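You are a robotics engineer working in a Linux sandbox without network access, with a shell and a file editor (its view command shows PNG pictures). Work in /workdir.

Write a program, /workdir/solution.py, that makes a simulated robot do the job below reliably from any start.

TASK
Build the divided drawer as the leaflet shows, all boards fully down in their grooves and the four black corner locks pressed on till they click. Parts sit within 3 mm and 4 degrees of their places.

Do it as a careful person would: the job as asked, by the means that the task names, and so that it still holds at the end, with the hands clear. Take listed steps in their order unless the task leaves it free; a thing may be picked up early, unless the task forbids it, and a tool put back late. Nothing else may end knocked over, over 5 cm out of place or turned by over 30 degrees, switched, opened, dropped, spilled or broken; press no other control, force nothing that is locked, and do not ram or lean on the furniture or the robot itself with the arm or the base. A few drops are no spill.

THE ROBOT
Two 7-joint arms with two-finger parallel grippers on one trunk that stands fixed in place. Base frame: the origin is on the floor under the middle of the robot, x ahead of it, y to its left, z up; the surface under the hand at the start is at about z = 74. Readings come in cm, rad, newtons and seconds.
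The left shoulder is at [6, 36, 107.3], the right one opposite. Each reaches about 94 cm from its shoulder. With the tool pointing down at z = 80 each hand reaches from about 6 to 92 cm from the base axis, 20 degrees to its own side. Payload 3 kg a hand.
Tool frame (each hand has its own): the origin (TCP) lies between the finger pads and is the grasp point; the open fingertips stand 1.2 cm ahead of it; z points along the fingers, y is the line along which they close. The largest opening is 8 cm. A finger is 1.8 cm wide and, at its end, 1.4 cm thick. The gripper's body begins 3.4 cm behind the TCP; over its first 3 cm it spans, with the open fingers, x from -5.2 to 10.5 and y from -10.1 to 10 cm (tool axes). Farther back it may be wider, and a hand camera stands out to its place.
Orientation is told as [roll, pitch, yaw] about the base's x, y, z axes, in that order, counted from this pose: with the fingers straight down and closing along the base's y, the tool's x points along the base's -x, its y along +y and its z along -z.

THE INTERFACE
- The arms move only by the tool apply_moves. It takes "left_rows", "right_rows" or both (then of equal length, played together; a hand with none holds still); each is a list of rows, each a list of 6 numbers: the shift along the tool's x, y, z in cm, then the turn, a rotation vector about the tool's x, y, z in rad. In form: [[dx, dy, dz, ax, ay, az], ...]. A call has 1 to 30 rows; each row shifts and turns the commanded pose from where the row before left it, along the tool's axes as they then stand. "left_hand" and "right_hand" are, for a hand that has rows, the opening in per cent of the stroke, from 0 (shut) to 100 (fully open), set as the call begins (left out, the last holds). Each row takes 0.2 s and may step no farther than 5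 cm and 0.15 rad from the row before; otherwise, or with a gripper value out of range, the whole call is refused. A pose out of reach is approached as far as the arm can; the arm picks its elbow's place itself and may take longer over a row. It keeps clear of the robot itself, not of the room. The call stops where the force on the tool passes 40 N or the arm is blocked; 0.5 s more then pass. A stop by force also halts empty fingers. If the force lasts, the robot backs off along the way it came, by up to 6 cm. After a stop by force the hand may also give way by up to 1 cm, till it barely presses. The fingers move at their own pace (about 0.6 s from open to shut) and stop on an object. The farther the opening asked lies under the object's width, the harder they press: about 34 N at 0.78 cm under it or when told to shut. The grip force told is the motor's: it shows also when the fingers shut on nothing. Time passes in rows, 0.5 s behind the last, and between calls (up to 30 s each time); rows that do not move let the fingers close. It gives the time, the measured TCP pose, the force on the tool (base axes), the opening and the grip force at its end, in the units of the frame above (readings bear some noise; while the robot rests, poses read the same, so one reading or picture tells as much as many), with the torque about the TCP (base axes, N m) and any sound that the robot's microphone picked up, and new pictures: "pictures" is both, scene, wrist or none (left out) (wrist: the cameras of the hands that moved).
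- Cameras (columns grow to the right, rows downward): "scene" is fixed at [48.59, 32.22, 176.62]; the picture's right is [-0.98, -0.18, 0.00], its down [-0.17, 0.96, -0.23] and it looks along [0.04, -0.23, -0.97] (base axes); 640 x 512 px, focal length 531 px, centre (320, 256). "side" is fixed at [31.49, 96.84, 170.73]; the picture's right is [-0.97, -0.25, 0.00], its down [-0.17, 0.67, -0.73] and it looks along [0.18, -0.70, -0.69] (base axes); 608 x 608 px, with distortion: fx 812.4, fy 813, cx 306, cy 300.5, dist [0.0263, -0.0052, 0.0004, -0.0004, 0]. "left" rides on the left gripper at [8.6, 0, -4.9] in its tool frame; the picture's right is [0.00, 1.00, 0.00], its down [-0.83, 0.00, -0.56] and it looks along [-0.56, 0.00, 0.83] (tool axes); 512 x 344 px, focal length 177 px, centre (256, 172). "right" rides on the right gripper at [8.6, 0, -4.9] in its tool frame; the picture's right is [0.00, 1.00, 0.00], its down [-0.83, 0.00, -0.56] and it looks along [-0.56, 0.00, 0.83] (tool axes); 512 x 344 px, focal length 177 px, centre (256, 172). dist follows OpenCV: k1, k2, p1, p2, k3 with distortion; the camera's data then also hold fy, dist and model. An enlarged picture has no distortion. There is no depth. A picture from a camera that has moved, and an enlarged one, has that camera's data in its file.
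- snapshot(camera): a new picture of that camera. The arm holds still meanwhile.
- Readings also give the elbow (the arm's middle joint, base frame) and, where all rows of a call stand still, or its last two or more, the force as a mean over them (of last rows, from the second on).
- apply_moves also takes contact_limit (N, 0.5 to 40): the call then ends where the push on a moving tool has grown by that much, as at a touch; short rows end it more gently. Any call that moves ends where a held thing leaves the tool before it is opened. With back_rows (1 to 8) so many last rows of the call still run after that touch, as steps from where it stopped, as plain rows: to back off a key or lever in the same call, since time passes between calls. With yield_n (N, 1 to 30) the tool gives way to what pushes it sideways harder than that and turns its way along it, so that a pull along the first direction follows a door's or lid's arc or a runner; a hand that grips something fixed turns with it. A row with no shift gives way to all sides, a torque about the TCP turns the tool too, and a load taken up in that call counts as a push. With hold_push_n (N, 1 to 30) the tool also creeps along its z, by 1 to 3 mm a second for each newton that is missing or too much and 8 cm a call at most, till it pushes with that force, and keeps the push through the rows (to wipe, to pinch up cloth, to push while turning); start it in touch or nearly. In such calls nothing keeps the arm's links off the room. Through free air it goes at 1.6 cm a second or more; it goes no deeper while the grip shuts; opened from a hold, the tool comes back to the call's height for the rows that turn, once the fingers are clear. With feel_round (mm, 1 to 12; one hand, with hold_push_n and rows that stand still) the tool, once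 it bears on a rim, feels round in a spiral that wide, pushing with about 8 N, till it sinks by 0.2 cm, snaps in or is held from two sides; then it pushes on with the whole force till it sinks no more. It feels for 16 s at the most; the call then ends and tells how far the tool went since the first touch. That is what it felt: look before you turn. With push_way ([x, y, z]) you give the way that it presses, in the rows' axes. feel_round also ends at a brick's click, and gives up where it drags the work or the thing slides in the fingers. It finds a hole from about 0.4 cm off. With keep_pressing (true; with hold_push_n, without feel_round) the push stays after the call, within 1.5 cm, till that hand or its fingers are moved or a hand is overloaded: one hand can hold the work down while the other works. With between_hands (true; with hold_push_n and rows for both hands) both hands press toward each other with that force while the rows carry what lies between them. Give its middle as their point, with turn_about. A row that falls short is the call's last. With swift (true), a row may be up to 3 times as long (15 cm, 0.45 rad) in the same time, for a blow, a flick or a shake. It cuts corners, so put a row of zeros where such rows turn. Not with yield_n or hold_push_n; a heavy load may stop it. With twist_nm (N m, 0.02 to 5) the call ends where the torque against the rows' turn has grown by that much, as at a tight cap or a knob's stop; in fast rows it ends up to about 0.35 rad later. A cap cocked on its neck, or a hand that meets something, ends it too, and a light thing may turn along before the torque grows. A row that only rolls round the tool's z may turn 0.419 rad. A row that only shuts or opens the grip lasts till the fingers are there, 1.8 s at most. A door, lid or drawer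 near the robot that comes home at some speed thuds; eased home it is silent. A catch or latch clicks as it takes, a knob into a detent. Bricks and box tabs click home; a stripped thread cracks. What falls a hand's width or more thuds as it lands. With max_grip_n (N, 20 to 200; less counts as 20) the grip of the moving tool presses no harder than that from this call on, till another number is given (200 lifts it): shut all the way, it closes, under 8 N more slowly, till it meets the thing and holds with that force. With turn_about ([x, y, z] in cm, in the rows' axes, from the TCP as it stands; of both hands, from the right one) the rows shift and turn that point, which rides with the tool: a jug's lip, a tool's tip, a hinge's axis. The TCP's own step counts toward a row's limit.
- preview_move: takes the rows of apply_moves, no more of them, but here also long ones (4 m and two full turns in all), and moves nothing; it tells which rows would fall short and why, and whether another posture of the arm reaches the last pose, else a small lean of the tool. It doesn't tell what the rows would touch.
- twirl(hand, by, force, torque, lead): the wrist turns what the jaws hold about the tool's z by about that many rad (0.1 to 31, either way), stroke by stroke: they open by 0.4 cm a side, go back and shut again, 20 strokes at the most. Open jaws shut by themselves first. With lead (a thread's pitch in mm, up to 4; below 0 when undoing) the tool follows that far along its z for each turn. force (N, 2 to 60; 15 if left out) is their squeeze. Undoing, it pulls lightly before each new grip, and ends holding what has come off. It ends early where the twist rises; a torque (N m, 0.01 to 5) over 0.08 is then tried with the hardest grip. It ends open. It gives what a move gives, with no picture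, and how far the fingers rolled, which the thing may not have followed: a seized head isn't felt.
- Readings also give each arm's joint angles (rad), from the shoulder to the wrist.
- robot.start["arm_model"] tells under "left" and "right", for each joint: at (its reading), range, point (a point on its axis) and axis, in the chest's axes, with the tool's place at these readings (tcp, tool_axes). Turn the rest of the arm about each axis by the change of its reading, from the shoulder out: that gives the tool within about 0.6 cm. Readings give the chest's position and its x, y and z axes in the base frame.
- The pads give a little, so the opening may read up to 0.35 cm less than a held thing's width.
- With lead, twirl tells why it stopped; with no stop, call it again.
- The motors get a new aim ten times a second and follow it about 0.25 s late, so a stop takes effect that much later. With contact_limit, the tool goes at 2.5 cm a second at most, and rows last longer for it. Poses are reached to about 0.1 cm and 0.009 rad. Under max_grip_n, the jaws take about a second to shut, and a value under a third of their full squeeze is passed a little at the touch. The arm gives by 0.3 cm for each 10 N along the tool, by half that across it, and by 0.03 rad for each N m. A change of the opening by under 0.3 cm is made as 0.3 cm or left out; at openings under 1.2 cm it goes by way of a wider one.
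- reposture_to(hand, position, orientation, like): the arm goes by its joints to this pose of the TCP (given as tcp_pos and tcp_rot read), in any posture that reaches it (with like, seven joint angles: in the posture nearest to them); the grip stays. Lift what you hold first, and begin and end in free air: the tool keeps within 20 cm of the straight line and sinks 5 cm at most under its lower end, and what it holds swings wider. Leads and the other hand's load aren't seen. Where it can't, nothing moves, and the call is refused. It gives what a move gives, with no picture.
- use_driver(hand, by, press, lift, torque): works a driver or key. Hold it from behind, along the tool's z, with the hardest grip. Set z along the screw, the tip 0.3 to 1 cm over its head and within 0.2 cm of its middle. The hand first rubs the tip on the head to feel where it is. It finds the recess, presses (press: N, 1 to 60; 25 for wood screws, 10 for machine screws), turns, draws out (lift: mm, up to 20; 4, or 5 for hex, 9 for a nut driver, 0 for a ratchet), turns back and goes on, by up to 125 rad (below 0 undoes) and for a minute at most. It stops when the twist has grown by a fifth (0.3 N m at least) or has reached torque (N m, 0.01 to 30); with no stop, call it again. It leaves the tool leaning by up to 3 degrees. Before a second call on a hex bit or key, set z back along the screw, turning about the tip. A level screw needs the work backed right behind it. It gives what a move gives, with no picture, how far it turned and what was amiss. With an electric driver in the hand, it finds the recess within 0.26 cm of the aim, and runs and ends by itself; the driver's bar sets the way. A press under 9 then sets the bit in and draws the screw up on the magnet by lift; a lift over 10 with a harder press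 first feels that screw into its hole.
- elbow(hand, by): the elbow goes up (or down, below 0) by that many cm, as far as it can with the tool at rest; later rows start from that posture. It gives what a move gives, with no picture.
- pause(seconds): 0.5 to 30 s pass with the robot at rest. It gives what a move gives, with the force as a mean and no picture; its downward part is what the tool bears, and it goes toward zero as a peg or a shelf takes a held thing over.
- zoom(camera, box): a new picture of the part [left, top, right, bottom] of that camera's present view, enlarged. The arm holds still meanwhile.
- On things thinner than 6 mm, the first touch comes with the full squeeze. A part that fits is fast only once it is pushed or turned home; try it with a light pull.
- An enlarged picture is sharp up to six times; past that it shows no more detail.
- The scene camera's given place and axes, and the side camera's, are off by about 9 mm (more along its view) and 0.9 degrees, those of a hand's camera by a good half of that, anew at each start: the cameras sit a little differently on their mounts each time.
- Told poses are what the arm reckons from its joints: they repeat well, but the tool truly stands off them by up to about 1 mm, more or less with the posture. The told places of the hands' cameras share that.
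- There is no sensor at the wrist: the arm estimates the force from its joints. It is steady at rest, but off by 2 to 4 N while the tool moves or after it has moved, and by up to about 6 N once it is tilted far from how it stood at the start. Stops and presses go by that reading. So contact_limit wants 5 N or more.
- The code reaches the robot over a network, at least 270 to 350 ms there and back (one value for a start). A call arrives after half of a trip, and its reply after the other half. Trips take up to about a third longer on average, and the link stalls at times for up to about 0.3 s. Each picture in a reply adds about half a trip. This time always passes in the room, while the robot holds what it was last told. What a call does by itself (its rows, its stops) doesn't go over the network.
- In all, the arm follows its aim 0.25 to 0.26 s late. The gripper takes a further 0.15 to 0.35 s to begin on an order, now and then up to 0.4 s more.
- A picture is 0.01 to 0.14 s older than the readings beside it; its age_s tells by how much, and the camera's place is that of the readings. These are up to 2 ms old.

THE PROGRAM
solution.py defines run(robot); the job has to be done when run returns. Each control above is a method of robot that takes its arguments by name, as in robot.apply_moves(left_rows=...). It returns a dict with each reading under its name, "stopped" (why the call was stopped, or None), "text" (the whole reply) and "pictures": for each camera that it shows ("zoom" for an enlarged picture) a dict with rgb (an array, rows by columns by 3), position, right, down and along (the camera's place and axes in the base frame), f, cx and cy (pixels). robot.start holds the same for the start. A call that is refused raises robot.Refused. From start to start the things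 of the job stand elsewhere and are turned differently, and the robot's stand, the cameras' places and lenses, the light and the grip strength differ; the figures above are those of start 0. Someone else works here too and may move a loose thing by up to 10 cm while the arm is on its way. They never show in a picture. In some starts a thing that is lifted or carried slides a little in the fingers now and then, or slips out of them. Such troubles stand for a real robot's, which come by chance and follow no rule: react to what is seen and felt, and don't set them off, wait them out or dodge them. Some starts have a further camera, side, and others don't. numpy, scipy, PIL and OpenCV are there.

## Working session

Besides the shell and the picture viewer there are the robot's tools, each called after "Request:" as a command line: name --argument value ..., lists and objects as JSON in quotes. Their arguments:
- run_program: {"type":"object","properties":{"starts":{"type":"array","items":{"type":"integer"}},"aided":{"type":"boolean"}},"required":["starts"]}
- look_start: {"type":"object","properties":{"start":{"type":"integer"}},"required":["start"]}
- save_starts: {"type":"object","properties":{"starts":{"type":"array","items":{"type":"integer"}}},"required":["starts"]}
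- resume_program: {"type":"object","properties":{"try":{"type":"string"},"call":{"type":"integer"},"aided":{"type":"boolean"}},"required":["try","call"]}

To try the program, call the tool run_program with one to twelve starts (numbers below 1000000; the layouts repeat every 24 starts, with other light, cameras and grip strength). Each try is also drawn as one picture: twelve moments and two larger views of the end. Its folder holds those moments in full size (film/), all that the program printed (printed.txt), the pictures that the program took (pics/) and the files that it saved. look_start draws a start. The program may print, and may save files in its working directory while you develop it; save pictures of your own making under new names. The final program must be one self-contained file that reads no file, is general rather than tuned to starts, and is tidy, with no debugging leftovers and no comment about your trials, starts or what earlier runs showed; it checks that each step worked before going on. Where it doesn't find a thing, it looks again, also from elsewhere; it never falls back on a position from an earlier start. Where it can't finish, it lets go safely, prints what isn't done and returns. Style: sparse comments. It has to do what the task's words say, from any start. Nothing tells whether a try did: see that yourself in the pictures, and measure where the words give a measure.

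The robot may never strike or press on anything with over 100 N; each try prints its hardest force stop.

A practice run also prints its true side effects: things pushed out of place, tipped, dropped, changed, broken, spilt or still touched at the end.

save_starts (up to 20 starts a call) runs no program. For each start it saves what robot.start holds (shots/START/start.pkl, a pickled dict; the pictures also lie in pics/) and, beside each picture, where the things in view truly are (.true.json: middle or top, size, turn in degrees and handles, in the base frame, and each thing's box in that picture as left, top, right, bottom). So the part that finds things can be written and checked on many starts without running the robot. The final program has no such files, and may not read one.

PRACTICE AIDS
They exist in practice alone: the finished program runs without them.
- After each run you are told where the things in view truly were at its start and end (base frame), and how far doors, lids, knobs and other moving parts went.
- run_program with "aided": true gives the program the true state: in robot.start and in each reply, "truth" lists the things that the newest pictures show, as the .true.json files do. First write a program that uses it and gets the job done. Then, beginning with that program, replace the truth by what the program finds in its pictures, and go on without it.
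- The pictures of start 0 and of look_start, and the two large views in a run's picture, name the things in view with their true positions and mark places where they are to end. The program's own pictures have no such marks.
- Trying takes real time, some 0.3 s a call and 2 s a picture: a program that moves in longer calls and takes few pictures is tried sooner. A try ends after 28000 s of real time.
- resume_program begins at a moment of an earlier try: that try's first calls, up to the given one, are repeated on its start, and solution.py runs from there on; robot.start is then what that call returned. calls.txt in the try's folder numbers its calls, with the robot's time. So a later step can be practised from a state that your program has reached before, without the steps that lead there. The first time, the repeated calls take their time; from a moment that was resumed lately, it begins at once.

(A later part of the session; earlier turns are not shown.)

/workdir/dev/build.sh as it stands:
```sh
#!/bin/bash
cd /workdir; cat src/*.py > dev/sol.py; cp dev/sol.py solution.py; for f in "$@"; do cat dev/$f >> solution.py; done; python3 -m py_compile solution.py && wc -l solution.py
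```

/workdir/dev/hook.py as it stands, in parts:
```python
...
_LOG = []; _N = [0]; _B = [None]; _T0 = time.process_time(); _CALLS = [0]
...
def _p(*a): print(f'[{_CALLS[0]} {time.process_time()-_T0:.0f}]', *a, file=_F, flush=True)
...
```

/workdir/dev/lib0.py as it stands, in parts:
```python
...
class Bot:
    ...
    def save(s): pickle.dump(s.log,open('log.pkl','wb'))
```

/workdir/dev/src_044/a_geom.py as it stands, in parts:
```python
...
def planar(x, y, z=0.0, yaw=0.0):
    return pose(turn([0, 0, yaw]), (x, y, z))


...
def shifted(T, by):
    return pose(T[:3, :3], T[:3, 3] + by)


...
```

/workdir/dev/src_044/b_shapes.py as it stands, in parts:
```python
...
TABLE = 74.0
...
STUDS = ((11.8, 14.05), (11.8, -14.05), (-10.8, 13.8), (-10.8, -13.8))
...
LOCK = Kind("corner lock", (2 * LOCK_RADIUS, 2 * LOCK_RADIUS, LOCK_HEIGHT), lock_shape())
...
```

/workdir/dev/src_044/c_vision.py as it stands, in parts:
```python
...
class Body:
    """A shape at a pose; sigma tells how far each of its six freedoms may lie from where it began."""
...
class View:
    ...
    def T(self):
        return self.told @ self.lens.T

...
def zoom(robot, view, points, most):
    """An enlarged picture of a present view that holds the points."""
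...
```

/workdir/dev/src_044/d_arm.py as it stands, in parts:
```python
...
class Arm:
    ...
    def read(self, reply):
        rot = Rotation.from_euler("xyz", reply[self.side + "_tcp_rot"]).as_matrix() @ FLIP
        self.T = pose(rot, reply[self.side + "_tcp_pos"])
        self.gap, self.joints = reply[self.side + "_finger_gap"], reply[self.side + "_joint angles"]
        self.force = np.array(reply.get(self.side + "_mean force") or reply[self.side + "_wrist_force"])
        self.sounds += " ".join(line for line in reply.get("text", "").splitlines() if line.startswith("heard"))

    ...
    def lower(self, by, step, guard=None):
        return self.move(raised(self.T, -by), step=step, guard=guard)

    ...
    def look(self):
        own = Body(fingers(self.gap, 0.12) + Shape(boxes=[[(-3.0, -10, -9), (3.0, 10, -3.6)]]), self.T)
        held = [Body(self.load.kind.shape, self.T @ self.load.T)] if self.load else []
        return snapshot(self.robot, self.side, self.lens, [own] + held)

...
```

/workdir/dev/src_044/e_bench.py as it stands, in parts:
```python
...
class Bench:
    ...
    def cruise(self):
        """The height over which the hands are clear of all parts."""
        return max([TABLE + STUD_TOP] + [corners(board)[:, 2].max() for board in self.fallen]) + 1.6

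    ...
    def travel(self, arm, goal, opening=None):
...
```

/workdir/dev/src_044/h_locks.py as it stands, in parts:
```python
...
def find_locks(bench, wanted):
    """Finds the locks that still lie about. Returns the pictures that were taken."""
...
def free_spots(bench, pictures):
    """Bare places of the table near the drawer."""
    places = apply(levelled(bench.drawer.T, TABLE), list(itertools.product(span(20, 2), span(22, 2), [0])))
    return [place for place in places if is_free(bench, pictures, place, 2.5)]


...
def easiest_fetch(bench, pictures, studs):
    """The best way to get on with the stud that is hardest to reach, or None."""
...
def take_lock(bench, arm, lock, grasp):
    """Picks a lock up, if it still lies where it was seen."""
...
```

Request:
run_program --starts '[300,301,302,303,304,305,306,307]'

```text
start 300: the program ran to its end; ended at 995 s after 429 calls; force stops 1, the hardest at 40 N; side effects: none; picture: runs/044_start300/film.png
truly, at the start (base frame, cm): drawer front middle [73.2, 35.9, 77.6], turned 178.0 degrees; drawer back middle [73.0, 30.2, 77.2], turned 178.0 degrees; long divider middle [72.9, 26.5, 76.8], turned -2.0 degrees; long divider middle [72.8, 23.1, 76.8], turned -2.0 degrees; long divider middle [69.3, -18.5, 76.8], turned 6.0 degrees; short divider middle [69.7, -22.0, 76.8], turned 6.0 degrees; short divider middle [70.1, -25.5, 76.8], turned 6.0 degrees; short divider middle [70.5, -29.0, 76.8], turned 6.0 degrees; corner lock middle [56.7, -4.2, 74.6], turned -129.0 degrees; corner lock middle [54.2, -24.6, 74.6], turned -76.0 degrees; corner lock middle [55.1, -10.5, 74.6], turned -130.0 degrees; corner lock middle [87.6, -28.9, 74.6], turned 125.0 degrees; wide board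 holder middle [73.0, 29.0, 74.9], turned -92.0 degrees; narrow board holder middle [69.9, -23.8, 74.9], turned -84.0 degrees; drawer base middle [73.3, 3.6, 77.4], turned -90.0 degrees; blue valve middle [83.0, -38.5, 76.7], turned -90.0 degrees
truly, at the end (base frame, cm): drawer front middle [59.5, 3.7, 77.1], turned -90.0 degrees; drawer back middle [84.4, 3.7, 77.5], turned -90.0 degrees; long divider middle [72.6, 3.6, 77.1], turned -90.0 degrees; long divider middle [67.0, 3.6, 77.1], turned -90.0 degrees; long divider middle [78.2, 3.7, 77.1], turned -90.0 degrees; short divider middle [72.6, -2.9, 77.1], turned 0.0 degrees; short divider middle [72.6, 3.7, 77.1], turned 0.0 degrees; short divider middle [72.5, 10.3, 77.1], turned 0.0 degrees; corner lock middle [84.4, 17.8, 80.9], turned -140.0 degrees; corner lock middle [84.5, -10.2, 80.9], turned 123.0 degrees; corner lock middle [61.9, -10.1, 80.9], turned -165.0 degrees; corner lock middle [61.8, 17.5, 80.9], turned 102.0 degrees

start 301: the program ran to its end; ended at 874 s after 372 calls; force stops 0; side effects: none; picture: runs/044_start301/film.png
truly, at the start (base frame, cm): drawer front middle [57.5, 35.2, 77.6], turned -180.0 degrees; drawer back middle [57.5, 29.5, 77.2], turned -180.0 degrees; long divider middle [57.5, 25.8, 76.8], turned 0.0 degrees; long divider middle [57.5, 22.4, 76.8], turned 0.0 degrees; long divider middle [53.3, -16.2, 76.8], turned 0.0 degrees; short divider middle [53.3, -19.7, 76.8], turned 0.0 degrees; short divider middle [53.2, -23.2, 76.8], turned 0.0 degrees; short divider middle [53.2, -26.7, 76.8], turned 0.0 degrees; corner lock middle [37.6, -33.0, 74.6], turned -18.0 degrees; corner lock middle [34.2, -26.1, 74.6], turned 70.0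 degrees; corner lock middle [73.3, -26.9, 74.6], turned -110.0 degrees; corner lock middle [66.8, -30.4, 74.6], turned 158.0 degrees; blue valve middle [63.0, -38.5, 76.7], turned -90.0 degrees; red valve middle [71.0, -38.5, 76.7], turned -90.0 degrees; narrow board holder middle [53.3, -21.4, 74.9], turned -90.0 degrees; wide board holder middle [57.5, 28.3, 74.9], turned -90.0 degrees
truly, at the end (base frame, cm): drawer front middle [39.4, 3.6, 77.1], turned -90.0 degrees; drawer back middle [64.4, 3.4, 77.5], turned -90.0 degrees; long divider middle [52.5, 3.5, 77.1], turned -91.0 degrees; long divider middle [46.9, 3.6, 77.1], turned -91.0 degrees; long divider middle [58.1, 3.5, 77.1], turned -91.0 degrees; short divider middle [52.6, 10.1, 77.1], turned 0.0 degrees; short divider middle [52.5, -3.1, 77.1], turned 0.0 degrees; short divider middle [52.5, 3.5, 77.1], turned -1.0 degrees; corner lock middle [41.9, 17.4, 80.9], turned 23.0 degrees; corner lock middle [64.5, 17.4, 80.9], turned 70.0 degrees; corner lock middle [41.7, -10.2, 80.9], turned -2.0 degrees; corner lock middle [64.3, -10.6, 80.9], turned 110.0 degrees
truly, parts that move: jack crank turns from 0 (shut) to 5400 (open) degrees: -0 at the start, -0 to -0 on the way, -0 at the end
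The long divider slipped out of the left hand.
The long divider slipped out of the left hand.

start 302: the program ran to its end; ended at 760 s after 316 calls; force stops 0; side effects: none; picture: runs/044_start302/film.png
truly, at the start (base frame, cm): drawer front middle [53.2, 30.2, 77.6], turned 180.0 degrees; drawer back middle [53.2, 24.6, 77.2], turned 180.0 degrees; long divider middle [53.2, 20.9, 76.8], turned 0.0 degrees; long divider middle [53.2, 17.5, 76.8], turned 0.0 degrees; long divider middle [48.0, -24.1, 76.8], turned 5.0 degrees; short divider middle [48.3, -27.6, 76.8], turned 5.0 degrees; short divider middle [48.6, -31.1, 76.8], turned 5.0 degrees; short divider middle [48.9, -34.6, 76.8], turned 5.0 degrees; corner lock middle [28.1, -19.1, 74.6], turned 121.0 degrees; corner lock middle [31.0, -10.7, 74.6], turned -54.0 degrees; corner lock middle [31.5, -33.5, 74.6], turned 68.0 degrees; corner lock middle [29.9, -24.0, 74.6], turned 121.0 degrees; wide board holder middle [53.2, 23.4, 74.9], turned -90.0 degrees; narrow board holder middle [48.4, -29.3, 74.9], turned -85.0 degrees; blue valve middle [58.0, -43.5, 76.7], turned -90.0 degrees; red valve middle [66.0, -43.5, 76.7], turned -90.0 degrees
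truly, at the end (base frame, cm): drawer front middle [34.5, -1.8, 77.1], turned -90.0 degrees; drawer back middle [59.4, -1.7, 77.5], turned -90.0 degrees; long divider middle [47.5, -1.8, 77.1], turned -90.0 degrees; long divider middle [41.9, -1.8, 77.1], turned -90.0 degrees; long divider middle [53.1, -1.8, 77.1], turned 90.0 degrees; short divider middle [47.6, -8.4, 77.1], turned 0.0 degrees; short divider middle [47.5, -1.8, 77.1], turned 0.0 degrees; short divider middle [47.5, 4.9, 77.1], turned 0.0 degrees; corner lock middle [36.9, -15.6, 80.9], turned -73.0 degrees; corner lock middle [36.7, 12.0, 80.9], turned -49.0 degrees; corner lock middle [59.3, 12.3, 80.9], turned 39.0 degrees; corner lock middle [59.5, -15.7, 80.9], turned -18.0 degrees
truly, parts that move: jack crank turns from 0 (shut) to 5400 (open) degrees: -0 at the start, -0 to -0 on the way, -0 at the end

start 303: the program ran to its end; ended at 979 s after 395 calls; force stops 0; side effects: none; picture: runs/044_start303/film.png
truly, at the start (base frame, cm): drawer front middle [58.6, 35.6, 77.6], turned -179.0 degrees; drawer back middle [58.7, 30.0, 77.2], turned -179.0 degrees; long divider middle [58.7, 26.3, 76.8], turned 1.0 degrees; long divider middle [58.8, 22.9, 76.8], turned 1.0 degrees; long divider middle [62.2, -16.1, 76.8], turned 2.0 degrees; short divider middle [62.3, -19.6, 76.8], turned 2.0 degrees; short divider middle [62.5, -23.1, 76.8], turned 2.0 degrees; short divider middle [62.6, -26.6, 76.8], turned 2.0 degrees; corner lock middle [45.5, -8.2, 74.6], turned -57.0 degrees; corner lock middle [43.7, -21.1, 74.6], turned 128.0 degrees; corner lock middle [48.3, -31.8, 74.6], turned 170.0 degrees; corner lock middle [78.1, -27.0, 74.6], turned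 -74.0 degrees; wide board holder middle [58.7, 28.8, 74.9], turned -89.0 degrees; narrow board holder middle [62.4, -21.3, 74.9], turned -88.0 degrees; blue valve middle [73.0, -38.5, 76.7], turned -90.0 degrees; drawer base middle [63.3, 3.6, 77.4], turned -90.0 degrees
truly, at the end (base frame, cm): drawer front middle [49.4, 3.6, 77.1], turned -90.0 degrees; drawer back middle [74.3, 3.5, 77.5], turned -90.0 degrees; long divider middle [62.6, 3.5, 77.1], turned 90.0 degrees; long divider middle [57.0, 3.5, 77.1], turned -90.0 degrees; long divider middle [68.2, 3.5, 77.1], turned 90.0 degrees; short divider middle [62.6, -3.1, 77.1], turned 0.0 degrees; short divider middle [62.6, 3.5, 77.1], turned 0.0 degrees; short divider middle [62.6, 10.2, 77.1], turned 180.0 degrees; corner lock middle [51.7, -10.2, 80.9], turned -80.0 degrees; corner lock middle [74.4, 17.5, 80.9], turned 117.0 degrees; corner lock middle [74.3, -10.5, 80.9], turned 47.0 degrees; corner lock middle [51.8, 17.4, 80.9], turned -55.0 degrees
The short divider slipped out of the right hand.

start 304: the program ran to its end; ended at 712 s after 289 calls; force stops 0; side effects: none; picture: runs/044_start304/film.png
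truly, at the start (base frame, cm): drawer front middle [46.5, 31.0, 77.6], turned 180.0 degrees; drawer back middle [46.5, 25.4, 77.2], turned 180.0 degrees; long divider middle [46.5, 21.7, 76.8], turned 0.0 degrees; long divider middle [46.5, 18.3, 76.8], turned 0.0 degrees; long divider middle [42.2, -24.8, 76.8], turned 1.0 degrees; short divider middle [42.3, -28.3, 76.8], turned 1.0 degrees; short divider middle [42.3, -31.8, 76.8], turned 1.0 degrees; short divider middle [42.4, -35.3, 76.8], turned 1.0 degrees; corner lock middle [30.4, -7.2, 74.6], turned -98.0 degrees; corner lock middle [31.1, -18.3, 74.6], turned 106.0 degrees; corner lock middle [63.7, -33.2, 74.6], turned -68.0 degrees; corner lock middle [55.3, -20.2, 74.6], turned 97.0 degrees; narrow board holder middle [42.3, -30.1, 74.9], turned -89.0 degrees; wide board holder middle [46.5, 24.2, 74.9], turned -90.0 degrees; blue valve middle [58.0, -43.5, 76.7], turned -90.0 degrees; drawer leaflet middle [80.3, 3.3, 87.3], turned -85.0 degrees
truly, at the end (base frame, cm): drawer front middle [34.4, -1.3, 77.1], turned -90.0 degrees; drawer back middle [59.3, -1.3, 77.5], turned -90.0 degrees; long divider middle [53.1, -1.3, 77.1], turned -90.0 degrees; long divider middle [47.5, -1.3, 77.1], turned 90.0 degrees; long divider middle [41.9, -1.3, 77.1], turned 90.0 degrees; short divider middle [47.5, -7.9, 77.1], turned 0.0 degrees; short divider middle [47.5, -1.4, 77.1], turned 0.0 degrees; short divider middle [47.5, 5.3, 77.1], turned 0.0 degrees; corner lock middle [36.8, 12.5, 80.9], turned -78.0 degrees; corner lock middle [36.7, -15.1, 80.9], turned -151.0 degrees; corner lock middle [59.4, 12.6, 80.9], turned -20.0 degrees; corner lock middle [59.3, -15.4, 80.9], turned 167.0 degrees

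start 305: the program ran to its end; ended at 1052 s after 516 calls; force stops 0; side effects: none; picture: runs/044_start305/film.png
truly, at the start (base frame, cm): drawer front middle [44.8, 31.0, 77.6], turned -137.0 degrees; drawer back middle [48.7, 26.9, 77.2], turned -137.0 degrees; long divider middle [51.2, 24.2, 76.8], turned 43.0 degrees; long divider middle [53.5, 21.7, 76.8], turned 43.0 degrees; long divider middle [75.1, -9.8, 76.8], turned 46.0 degrees; short divider middle [77.6, -12.2, 76.8], turned 46.0 degrees; short divider middle [80.2, -14.6, 76.8], turned 46.0 degrees; short divider middle [82.7, -17.0, 76.8], turned 46.0 degrees; corner lock middle [55.5, -14.7, 74.6], turned -52.0 degrees; corner lock middle [52.7, -9.9, 74.6], turned -150.0 degrees; corner lock middle [90.3, -17.5, 74.6], turned -26.0 degrees; corner lock middle [70.5, -28.8, 74.6], turned 123.0 degrees; wide board holder middle [49.5, 26.0, 74.9], turned -47.0 degrees; drawer base middle [63.4, 4.9, 77.4], turned -45.0 degrees
truly, at the end (base frame, cm): drawer front middle [53.7, -5.0, 77.1], turned -45.0 degrees; drawer back middle [71.2, 12.7, 77.5], turned -45.0 degrees; long divider middle [62.9, 4.3, 77.1], turned -45.0 degrees; long divider middle [59.0, 0.3, 77.1], turned -45.0 degrees; long divider middle [66.9, 8.3, 77.1], turned -45.0 degrees; short divider middle [67.6, -0.3, 77.1], turned 45.0 degrees; short divider middle [63.0, 4.3, 77.1], turned 45.0 degrees; short divider middle [58.3, 9.0, 77.1], turned 45.0 degrees; corner lock middle [65.1, -13.1, 80.9], turned -80.0 degrees; corner lock middle [81.1, 2.8, 80.9], turned 133.0 degrees; corner lock middle [61.3, 22.6, 80.9], turned -38.0 degrees; corner lock middle [76.5, -11.7, 75.1],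 turned -140.0 degrees; jack crank middle [23.9, 66.4, 72.5], turned to -0.0 degrees (shut 0.0, open 5400.0); jack table middle [33.9, 76.4, 75.0], slid to -0.0 (shut 0.0, open 30.0)
truly, parts that move: jack crank turns from 0 (shut) to 5400 (open) degrees: -0 at the start, -0 to -0 on the way, -0 at the end; jack table slides from 0 (shut) to 300 (open) mm: -0 at the start, -0 to -0 on the way, -0 at the end
The corner lock slipped out of the right hand.
Not done: no hand can bring a lock to its stud. Parts not fitted: {'corner lock': 1}

start 306: the program ran to its end; ended at 851 s after 352 calls; force stops 0; side effects: none; picture: runs/044_start306/film.png
truly, at the start (base frame, cm): drawer front middle [53.6, -5.1, 77.6], turned 179.0 degrees; drawer back middle [53.5, -10.8, 77.2], turned 179.0 degrees; long divider middle [53.5, -14.5, 76.8], turned -1.0 degrees; long divider middle [53.4, -17.9, 76.8], turned -1.0 degrees; long divider middle [51.8, -56.2, 76.8], turned 3.0 degrees; short divider middle [52.0, -59.7, 76.8], turned 3.0 degrees; short divider middle [52.2, -63.2, 76.8], turned 3.0 degrees; short divider middle [52.4, -66.7, 76.8], turned 3.0 degrees; corner lock middle [36.4, -66.8, 74.6], turned -32.0 degrees; corner lock middle [33.0, -55.3, 74.6], turned 55.0 degrees; corner lock middle [34.6, -32.1, 74.6], turned -80.0 degrees; corner lock middle [71.2, -44.3, 74.6], turned 125.0 degrees; drawer base middle [53.3, -36.4, 77.4], turned -90.0 degrees; wide board holder middle [53.5, -12.0, 74.9], turned -91.0 degrees; narrow board holder middle [52.1, -61.5, 74.9], turned -87.0 degrees
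truly, at the end (base frame, cm): drawer front middle [39.5, -36.5, 77.1], turned -90.0 degrees; drawer back middle [64.4, -36.4, 77.5], turned -90.0 degrees; long divider middle [52.6, -36.4, 77.1], turned 90.0 degrees; long divider middle [47.0, -36.4, 77.1], turned 90.0 degrees; long divider middle [58.2, -36.3, 77.1], turned 90.0 degrees; short divider middle [52.6, -29.8, 77.1], turned 0.0 degrees; short divider middle [52.6, -43.0, 77.1], turned 0.0 degrees; short divider middle [52.6, -36.4, 77.1], turned 0.0 degrees; corner lock middle [41.8, -50.2, 80.9], turned -123.0 degrees; corner lock middle [64.4, -50.3, 80.9], turned -34.0 degrees; corner lock middle [64.3, -22.3, 80.9], turned 73.0 degrees; corner lock middle [41.7, -22.6, 80.9], turned -160.0 degrees
The long divider slipped out of the right hand.

start 307: the program ran to its end; ended at 776 s after 325 calls; force stops 0; side effects: none; picture: runs/044_start307/film.png
truly, at the start (base frame, cm): drawer front middle [47.9, 29.7, 77.6], turned -179.0 degrees; drawer back middle [47.9, 24.1, 77.2], turned -179.0 degrees; long divider middle [48.0, 20.4, 76.8], turned 1.0 degrees; long divider middle [48.0, 17.0, 76.8], turned 1.0 degrees; long divider middle [46.0, -20.9, 76.8], turned 3.0 degrees; short divider middle [46.2, -24.4, 76.8], turned 3.0 degrees; short divider middle [46.4, -27.9, 76.8], turned 3.0 degrees; short divider middle [46.6, -31.4, 76.8], turned 3.0 degrees; corner lock middle [29.8, -32.6, 74.6], turned -29.0 degrees; corner lock middle [42.7, -36.7, 74.6], turned -111.0 degrees; corner lock middle [62.7, -30.9, 74.6], turned 67.0 degrees; corner lock middle [67.4, -37.3, 74.6], turned -109.0 degrees; blue valve middle [58.0, -43.5, 76.7], turned -90.0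 degrees; red valve middle [66.0, -43.5, 76.7], turned -90.0 degrees; blue valve middle [58.0, -49.5, 76.7], turned -90.0 degrees; wide board holder middle [48.0, 22.9, 74.9], turned -89.0 degrees
truly, at the end (base frame, cm): drawer front middle [34.4, -1.4, 77.1], turned -90.0 degrees; drawer back middle [59.3, -1.4, 77.5], turned -90.0 degrees; long divider middle [47.5, -1.4, 77.1], turned 90.0 degrees; long divider middle [41.9, -1.4, 77.1], turned -90.0 degrees; long divider middle [53.1, -1.4, 77.1], turned 90.0 degrees; short divider middle [47.4, 5.2, 77.1], turned 0.0 degrees; short divider middle [47.5, -8.0, 77.1], turned 0.0 degrees; short divider middle [47.5, -1.4, 77.1], turned 0.0 degrees; corner lock middle [36.7, -15.2, 80.9], turned 86.0 degrees; corner lock middle [59.3, 12.6, 80.9], turned -105.0 degrees; corner lock middle [59.3, -15.4, 80.9], turned 46.0 degrees; corner lock middle [36.7, 12.4, 80.9], turned -138.0 degrees
truly, parts that move: jack crank turns from 0 (shut) to 5400 (open) degrees: -0 at the start, -0 to -0 on the way, -0 at the end; jack table slides from 0 (shut) to 300 (open) mm: -0 at the start, -0 to -0 on the way, -0 at the end
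```

View /workdir/runs/044_start305/film.png

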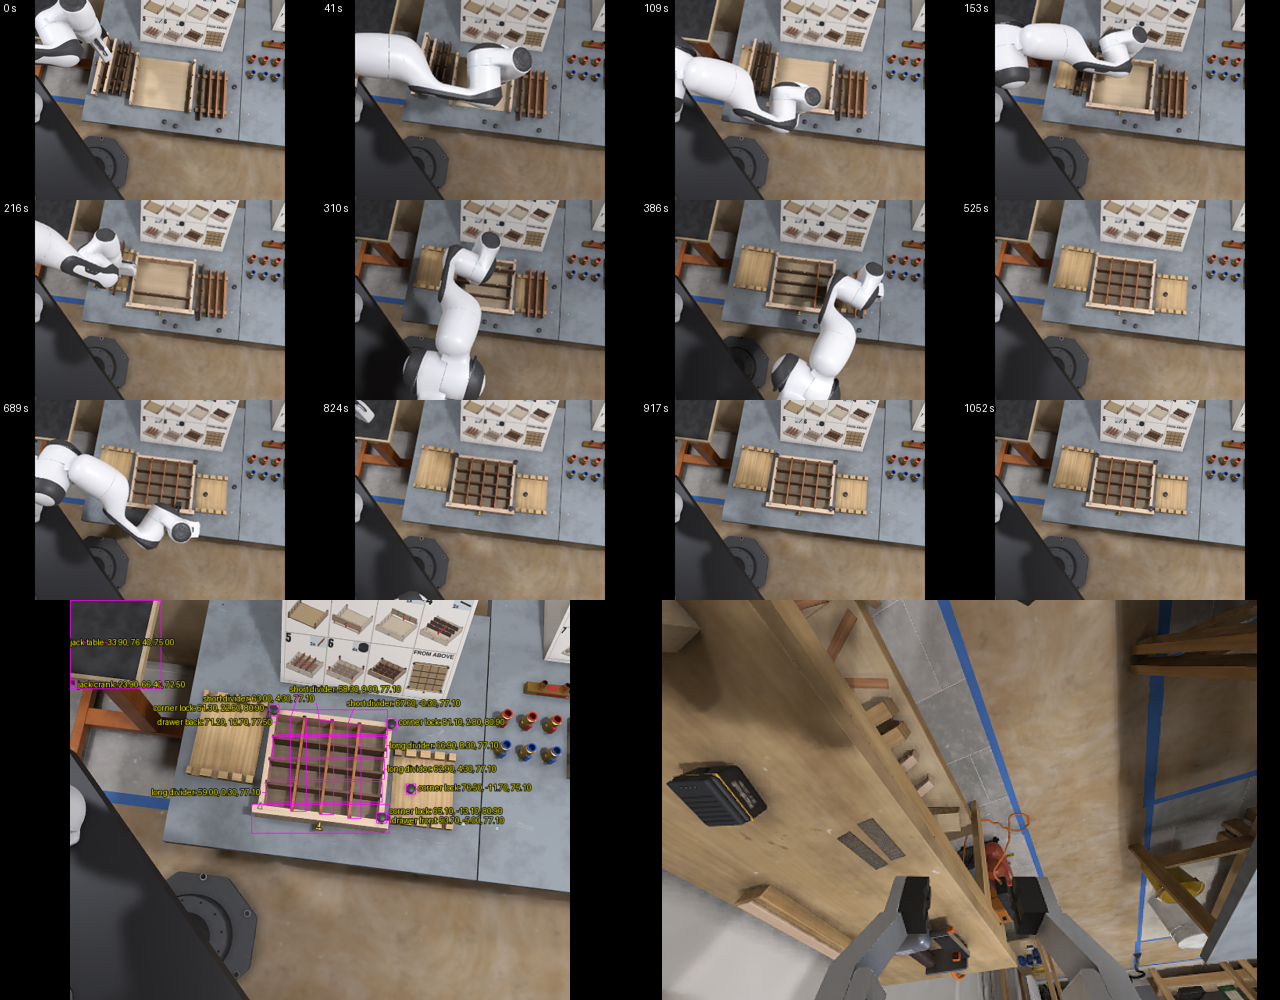

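```bash
cd /workdir; grep -n -i "stop" runs/044_start300/calls.txt | grep -vi "as was asked" | cut -c1-260 | head; echo; head -3 runs/044_start305/calls.txt | cut -c1-200; grep -n -i "left the tool" runs/044_start305/calls.txt | cut -c1-250; ls runs/044_start305/pics | tail -70 | grep png | tr '\n' ' '
```

```text
1 1.9 s apply_moves
2 3.9 s apply_moves
3 8.4 s apply_moves
515_right.png 516_zoom.png 517_zoom.png 518_zoom.png 519_zoom.png 520_zoom.png 521_zoom.png 528_left.png 529_zoom.png 530_zoom.png 531_zoom.png 532_zoom.png 533_zoom.png 534_zoom.png 539_right.png 540_zoom.png 541_zoom.png 542_zoom.png 543_zoom.png 544_zoom.png 545_zoom.png 550_left.png 551_zoom.png 552_zoom.png 553_zoom.png 554_zoom.png 555_zoom.png 556_zoom.png 558_left.png 559_zoom.png 560_zoom.png 561_zoom.png 562_zoom.png 563_zoom.png 564_zoom.png 
```

```bash
cd /workdir; awk '{print $4}' runs/044_start305/calls.txt | sort | uniq -c; sed -n 330,440p runs/044_start305/calls.txt | awk '{printf "%s:%s:%s ", $1,$2,substr($4,1,4)}'; echo; ls runs/044_start305/pics | grep png | grep -v zoom | tail -32 | tr '\n' ' '; cat dev/mont.py; ls runs/044_start300; tail -3 runs/044_start300/calls.txt; grep -v "apply_moves$\|snapshot$\|zoom$" runs/044_start300/calls.txt | head -20
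```

```text
    246 apply_moves
     17 reposture_to
     81 snapshot
    172 zoom
330:730.6:appl 331:731.7:repo 332:738.5:appl 333:739.7:appl 334:740.0:snap 335:740.5:zoom 336:742.5:appl 337:744.9:appl 338:746.5:appl 339:748.1:appl 340:753.6:appl 341:754.0:snap 342:754.4:zoom 343:756.3:appl 344:757.7:appl 345:760.3:appl 346:761.9:appl 347:763.5:appl 348:765.1:appl 349:766.7:appl 350:768.5:appl 351:770.5:appl 352:777.4:appl 353:780.0:appl 354:780.3:snap 355:781.0:zoom 356:781.7:zoom 357:782.3:zoom 358:782.9:zoom 359:783.5:zoom 360:784.1:zoom 361:784.7:zoom 362:785.3:zoom 363:785.9:zoom 364:786.5:zoom 365:787.0:zoom 366:787.6:zoom 367:790.9:appl 368:792.1:repo 369:799.0:appl 370:800.2:appl 371:800.5:snap 372:801.2:zoom 373:801.8:zoom 374:802.3:zoom 375:802.9:zoom 376:803.4:zoom 377:803.9:zoom 378:807.4:appl 379:807.7:snap 380:808.4:zoom 381:809.0:zoom 382:809.5:zoom 383:810.0:zoom 384:810.5:zoom 385:811.0:zoom 386:818.1:appl 387:821.1:appl 388:824.1:appl 389:825.4:repo 390:829.7:appl 391:830.0:snap 392:830.7:zoom 393:831.2:zoom 394:831.7:zoom 395:832.3:zoom 396:832.8:zoom 397:833.4:zoom 398:839.6:appl 399:842.6:appl 400:844.6:repo 401:848.7:appl 402:849.0:snap 403:849.7:zoom 404:850.2:zoom 405:850.7:zoom 406:851.3:zoom 407:851.8:zoom 408:852.3:zoom 409:858.2:appl 410:861.2:appl 411:862.2:repo 412:865.2:appl 413:865.6:snap 414:866.2:zoom 415:866.8:zoom 416:867.3:zoom 417:867.8:zoom 418:868.3:zoom 419:868.9:zoom 420:872.4:appl 421:872.6:snap 422:873.3:zoom 423:873.8:zoom 424:874.3:zoom 425:874.9:zoom 426:875.4:zoom 427:876.0:zoom 428:891.0:appl 429:894.0:appl 430:895.0:repo 431:900.7:appl 432:901.0:snap 433:901.4:zoom 434:903.9:appl 435:904.2:snap 436:904.7:zoom 437:907.2:appl 438:907.5:snap 439:908.0:zoom 440:915.0:appl 
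240_scene.png 249_right.png 260_scene.png 277_right.png 283_right.png 294_left.png 305_right.png 313_left.png 321_left.png 328_left.png 336_left.png 350_left.png 358_left.png 378_right.png 385_right.png 399_scene.png 416_right.png 424_right.png 437_left.png 448_right.png 459_left.png 468_left.png 479_right.png 482_right.png 485_right.png 490_scene.png 507_right.png 515_right.png 528_left.png 539_right.png 550_left.png 558_left.png import sys, cv2, numpy as np, glob
d, names = sys.argv[1], sys.argv[2].split(',')
W = int(sys.argv[3]) if len(sys.argv) > 3 else 400
cols = 1600 // W
tiles = []
for n in names:
    f = sorted(glob.glob(f'{d}/pics/{int(n):03d}_*.png'))[0]
    im = cv2.imread(f); s = min(W / im.shape[1], W * .75 / im.shape[0]); im = cv2.resize(im, None, fx=s, fy=s, interpolation=cv2.INTER_AREA)
    t = np.zeros((int(W * .75) + 1, W + 1, 3), np.uint8); t[:im.shape[0], :im.shape[1]] = im
    cv2.putText(t, f.split('/')[-1][:-4], (4, 16), 0, .5, (0, 255, 255), 1); tiles.append(t)
while len(tiles) % cols: tiles.append(np.zeros_like(tiles[0]))
cv2.imwrite('pics/a.png', np.vstack([np.hstack(tiles[i:i + cols]) for i in range(0, len(tiles), cols)]))
calls.txt
film
film.png
pics
printed.txt
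solution.py
427 985.4 s apply_moves
428 992.2 s apply_moves
429 995.0 s apply_moves
7 24.6 s reposture_to
114 292.4 s reposture_to
284 661.0 s reposture_to
307 732.4 s reposture_to
333 799.8 s reposture_to
```

```bash
cd /workdir; ls runs/044_start305/pics | grep png | awk -F_ '$1>=378 && $1<=415' | tr '\n' ' '; python3 dev/mont.py runs/044_start305 378,379,385,386,399,400,401,402,403,404,416,424
```

```text
378_right.png 379_zoom.png 385_right.png 386_zoom.png 399_scene.png 400_zoom.png 401_zoom.png 402_zoom.png 403_zoom.png 404_zoom.png 405_zoom.png 406_zoom.png 407_zoom.png 408_zoom.png 409_zoom.png 410_zoom.png 411_zoom.png 
```

View /workdir/pics/a.png

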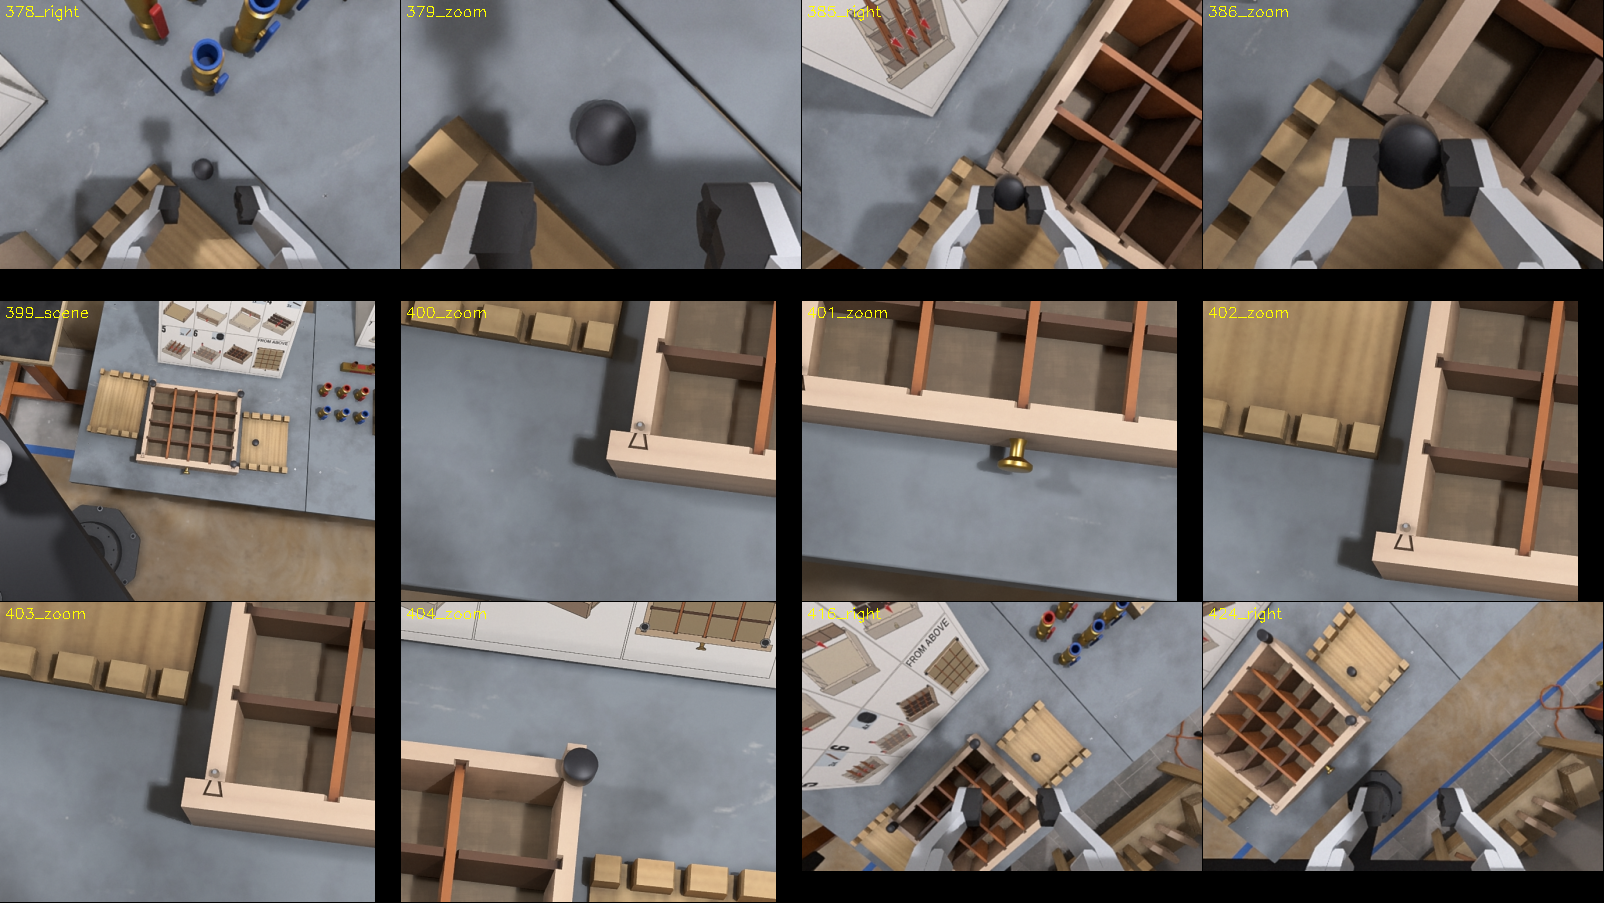

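```bash
cd /workdir; cat > dev/lockfall.py <<'EOF'

# ======================= how dropped locks land (aided)
import random
_RND = random.Random(1)
def build(*a): pass
def slide_drawer(*a): pass
def with_room(bench, plan, easy): return plan()
def _locks(view_reply):
    tr = _LOG[-1]['truth']; tr = tr['things'] if isinstance(tr, dict) else tr or []
    return [t for t in tr if 'lock' in t['name']]
def fit_locks(bench):
    _RND.seed(str(bench.robot.start['left_tcp_pos']))
    pictures = find_locks(bench, 4)
    for n in range(9):
        spots = [p for p in free_spots(bench, pictures) if min(np.linalg.norm(a.shoulder - p) for a in bench.arms) < 72]
        if not bench.locks or not spots: break
        fetch = easiest_fetch(bench, pictures, [_RND.choice(STUDS)])
        if fetch is None: break
        arm = fetch.arm
        if not take_lock(bench, arm, fetch.lock, fetch.grasp): continue
        load = arm.load; here = (arm.T @ load.T)[:3, 3]
        spot = min(spots, key=lambda p: np.linalg.norm(p - here) + _RND.uniform(0, 6))
        goal = shifted(arm.T, np.r_[spot[:2], bench.cruise() + 1.6] - here)
        a = _RND.uniform(0, 6.28); d = np.array([np.cos(a), np.sin(a), 0]); v = _RND.choice([0, 1, 1])
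        bench.travel(arm, shifted(goal, -d * 8 * v))
        rows = arm.rows([shifted(goal, d * 4 * v)], 3.0)
        arm.read(bench.robot.apply_moves(**{arm.side + '_rows': rows + [[0.0] * 6] * 2, arm.side + '_hand': 45}))
        arm.load = None; arm.lower(-8, 3.0); bench.robot.pause(seconds=3); view = arm.look()
        near = sorted(_locks(None), key=lambda t: np.linalg.norm(np.array(t['centre']) - spot))
        near = [t for t in near if all(np.linalg.norm(np.array(t['centre'])[:2] - l.T[:2, 3]) > 1 for l in bench.locks)]
        _p('FELL', 'v', v, 'tilt', round(float(np.arcsin(fetch.grasp[2, 0])), 2), 'spot', spot.round(1), [(t['centre'], t['tilt']) for t in near[:1]])
        if near:
            z = zoom(bench.robot, view, np.array(near[0]['centre']), 5.0); Image.fromarray(z.rgb).save(f'fell{n}.png')
            if near[0]['tilt'] < 10 and near[0]['centre'][2] < 74.8: bench.locks.append(Body(LOCK.shape, planar(*near[0]['centre'][:2], TABLE)))
EOF
dev/build.sh hook.py lockfall.py
```

```text
2566 solution.py
```

Request:
run_program --starts '[150,151,152]' --aided true

```text
start 150: the program ran to its end; ended at 416 s after 156 calls; force stops 0; side effects: wj cold valve2 tipped; wj lock0 on the floor; wj cold valve2 was pushed out of place; picture: runs/045_start150/film.png
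truly, at the start (base frame, cm): drawer front middle [49.3, 0.7, 77.6], turned -177.0 degrees; drawer back middle [49.6, -4.9, 77.2], turned -177.0 degrees; long divider middle [49.8, -8.6, 76.8], turned 3.0 degrees; long divider middle [50.0, -12.0, 76.8], turned 3.0 degrees; long divider middle [47.4, -51.0, 76.8], turned -2.0 degrees; short divider middle [47.3, -54.5, 76.8], turned -2.0 degrees; short divider middle [47.2, -58.0, 76.8], turned -2.0 degrees; short divider middle [47.1, -61.5, 76.8], turned -2.0 degrees; corner lock middle [30.2, -40.3, 74.6], turned -29.0 degrees; corner lock middle [35.4, -67.2, 74.6], turned -49.0 degrees; corner lock middle [31.9, -55.6, 74.6], turned -50.0 degrees; corner lock middle [63.6, -65.6, 74.6], turned -161.0 degrees; wide board holder middle [49.7, -6.1, 74.9], turned -87.0 degrees; drawer base middle [48.3, -31.4, 77.4], turned -90.0 degrees; narrow board holder middle [47.2, -56.2, 74.9], turned -92.0 degrees; drawer leaflet middle [78.3, -44.3, 87.3], turned -92.0 degrees
truly, at the end (base frame, cm): drawer front middle [49.3, 0.7, 77.6], turned -177.0 degrees; drawer back middle [49.6, -4.9, 77.2], turned -177.0 degrees; long divider middle [49.8, -8.6, 76.8], turned 3.0 degrees; long divider middle [50.0, -12.0, 76.8], turned 3.0 degrees; long divider middle [47.4, -51.0, 76.8], turned -2.0 degrees; short divider middle [47.3, -54.5, 76.8], turned -2.0 degrees; short divider middle [47.2, -58.0, 76.8], turned -2.0 degrees; short divider middle [47.1, -61.5, 76.8], turned -2.0 degrees; corner lock middle [20.6, -32.8, 0.6], turned 109.0 degrees; corner lock middle [35.4, -67.2, 74.6], turned -49.0 degrees; corner lock middle [34.9, -52.9, 75.1], turned -46.0 degrees; corner lock middle [66.0, -43.5, 75.1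], turned -161.0 degrees

start 151: the program ran to its end; ended at 396 s after 139 calls; force stops 0; side effects: none; picture: runs/045_start151/film.png
truly, at the start (base frame, cm): drawer front middle [50.6, 29.8, 77.6], turned 180.0 degrees; drawer back middle [50.5, 24.2, 77.2], turned 180.0 degrees; long divider middle [50.5, 20.5, 76.8], turned 0.0 degrees; long divider middle [50.5, 17.1, 76.8], turned 0.0 degrees; long divider middle [46.5, -21.4, 76.8], turned 0.0 degrees; short divider middle [46.5, -24.9, 76.8], turned 0.0 degrees; short divider middle [46.5, -28.4, 76.8], turned 0.0 degrees; short divider middle [46.5, -31.9, 76.8], turned 0.0 degrees; corner lock middle [31.9, -31.5, 74.6], turned -46.0 degrees; corner lock middle [31.2, -25.9, 74.6], turned 135.0 degrees; corner lock middle [31.7, -36.4, 74.6], turned -82.0 degrees; corner lock middle [64.5, -30.0, 74.6], turned -155.0 degrees; narrow board holder middle [46.5, -26.6, 74.9], turned -90.0 degrees; drawer leaflet middle [78.8, -9.3, 87.3], turned -93.0 degrees; blue valve middle [58.0, -43.5, 76.7], turned -90.0 degrees; red valve middle [66.0, -43.5, 76.7], turned -90.0 degrees
truly, at the end (base frame, cm): drawer front middle [50.6, 29.8, 77.6], turned 180.0 degrees; drawer back middle [50.5, 24.2, 77.2], turned 180.0 degrees; long divider middle [50.5, 20.5, 76.8], turned 0.0 degrees; long divider middle [50.5, 17.1, 76.8], turned 0.0 degrees; long divider middle [46.8, -21.3, 76.8], turned 1.0 degrees; short divider middle [46.9, -24.7, 76.8], turned 1.0 degrees; short divider middle [46.9, -27.7, 76.7], turned 1.0 degrees; short divider middle [51.0, -30.1, 76.4], turned 2.0 degrees; corner lock middle [31.1, -34.5, 74.6], turned 49.0 degrees; corner lock middle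 [33.0, -19.8, 74.6], turned 81.0 degrees; corner lock middle [27.8, -10.3, 74.6], turned -83.0 degrees; corner lock middle [32.7, -9.7, 74.6], turned 53.0 degrees

start 152: the program ran to its end; ended at 145 s after 40 calls; force stops 0; side effects: none; picture: runs/045_start152/film.png
truly, at the start (base frame, cm): drawer front middle [35.7, 29.9, 77.6], turned -136.0 degrees; drawer back middle [39.6, 25.9, 77.2], turned -136.0 degrees; long divider middle [42.2, 23.2, 76.8], turned 44.0 degrees; long divider middle [44.6, 20.8, 76.8], turned 44.0 degrees; long divider middle [70.8, -9.1, 76.8], turned 45.0 degrees; short divider middle [73.3, -11.6, 76.8], turned 45.0 degrees; short divider middle [75.8, -14.0, 76.8], turned 45.0 degrees; short divider middle [78.3, -16.5, 76.8], turned 45.0 degrees; corner lock middle [65.4, -25.8, 74.6], turned 127.0 degrees; corner lock middle [88.8, -4.8, 74.6], turned 93.0 degrees; corner lock middle [56.4, -14.9, 74.6], turned 82.0 degrees; corner lock middle [91.2, -12.0, 74.6], turned 12.0 degrees; narrow board holder middle [74.6, -12.8, 74.9], turned -45.0 degrees; drawer base middle [59.9, 8.4, 77.4], turned -45.0 degrees; wide board holder middle [40.5, 25.0, 74.9], turned -46.0 degrees; drawer leaflet middle [88.5, 24.8, 87.3], turned -40.0 degrees
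truly, at the end (base frame, cm): drawer front middle [35.7, 29.9, 77.6], turned -136.0 degrees; drawer back middle [39.6, 25.9, 77.2], turned -136.0 degrees; long divider middle [42.2, 23.2, 76.8], turned 44.0 degrees; long divider middle [44.6, 20.8, 76.8], turned 44.0 degrees; long divider middle [70.8, -9.1, 76.8], turned 45.0 degrees; short divider middle [73.3, -11.6, 76.8], turned 45.0 degrees; short divider middle [75.8, -14.0, 76.8], turned 45.0 degrees; short divider middle [78.3, -16.5, 76.8], turned 45.0 degrees; corner lock middle [65.4, -25.8, 74.6], turned 127.0 degrees; corner lock middle [88.8, -4.8, 74.6], turned 93.0 degrees; corner lock middle [59.1, -7.2, 75.4], turned 82.0 degrees; corner lock middle [91.2, -12.0, 74.6], turned 12.0 degrees; jack crank middle [20.4, 69.9, 72.5], turned to -0.0 degrees (shut 0.0, open 5400.0); jack table middle [30.4, 79.9, 75.0], slid to -0.0 (shut 0.0, open 30.0)
truly, parts that move: jack crank turns from 0 (shut) to 5400 (open) degrees: -0 at the start, -0 to -0 on the way, -0 at the end; jack table slides from 0 (shut) to 300 (open) mm: -0 at the start, -0 to -0 on the way, -0 at the end
```

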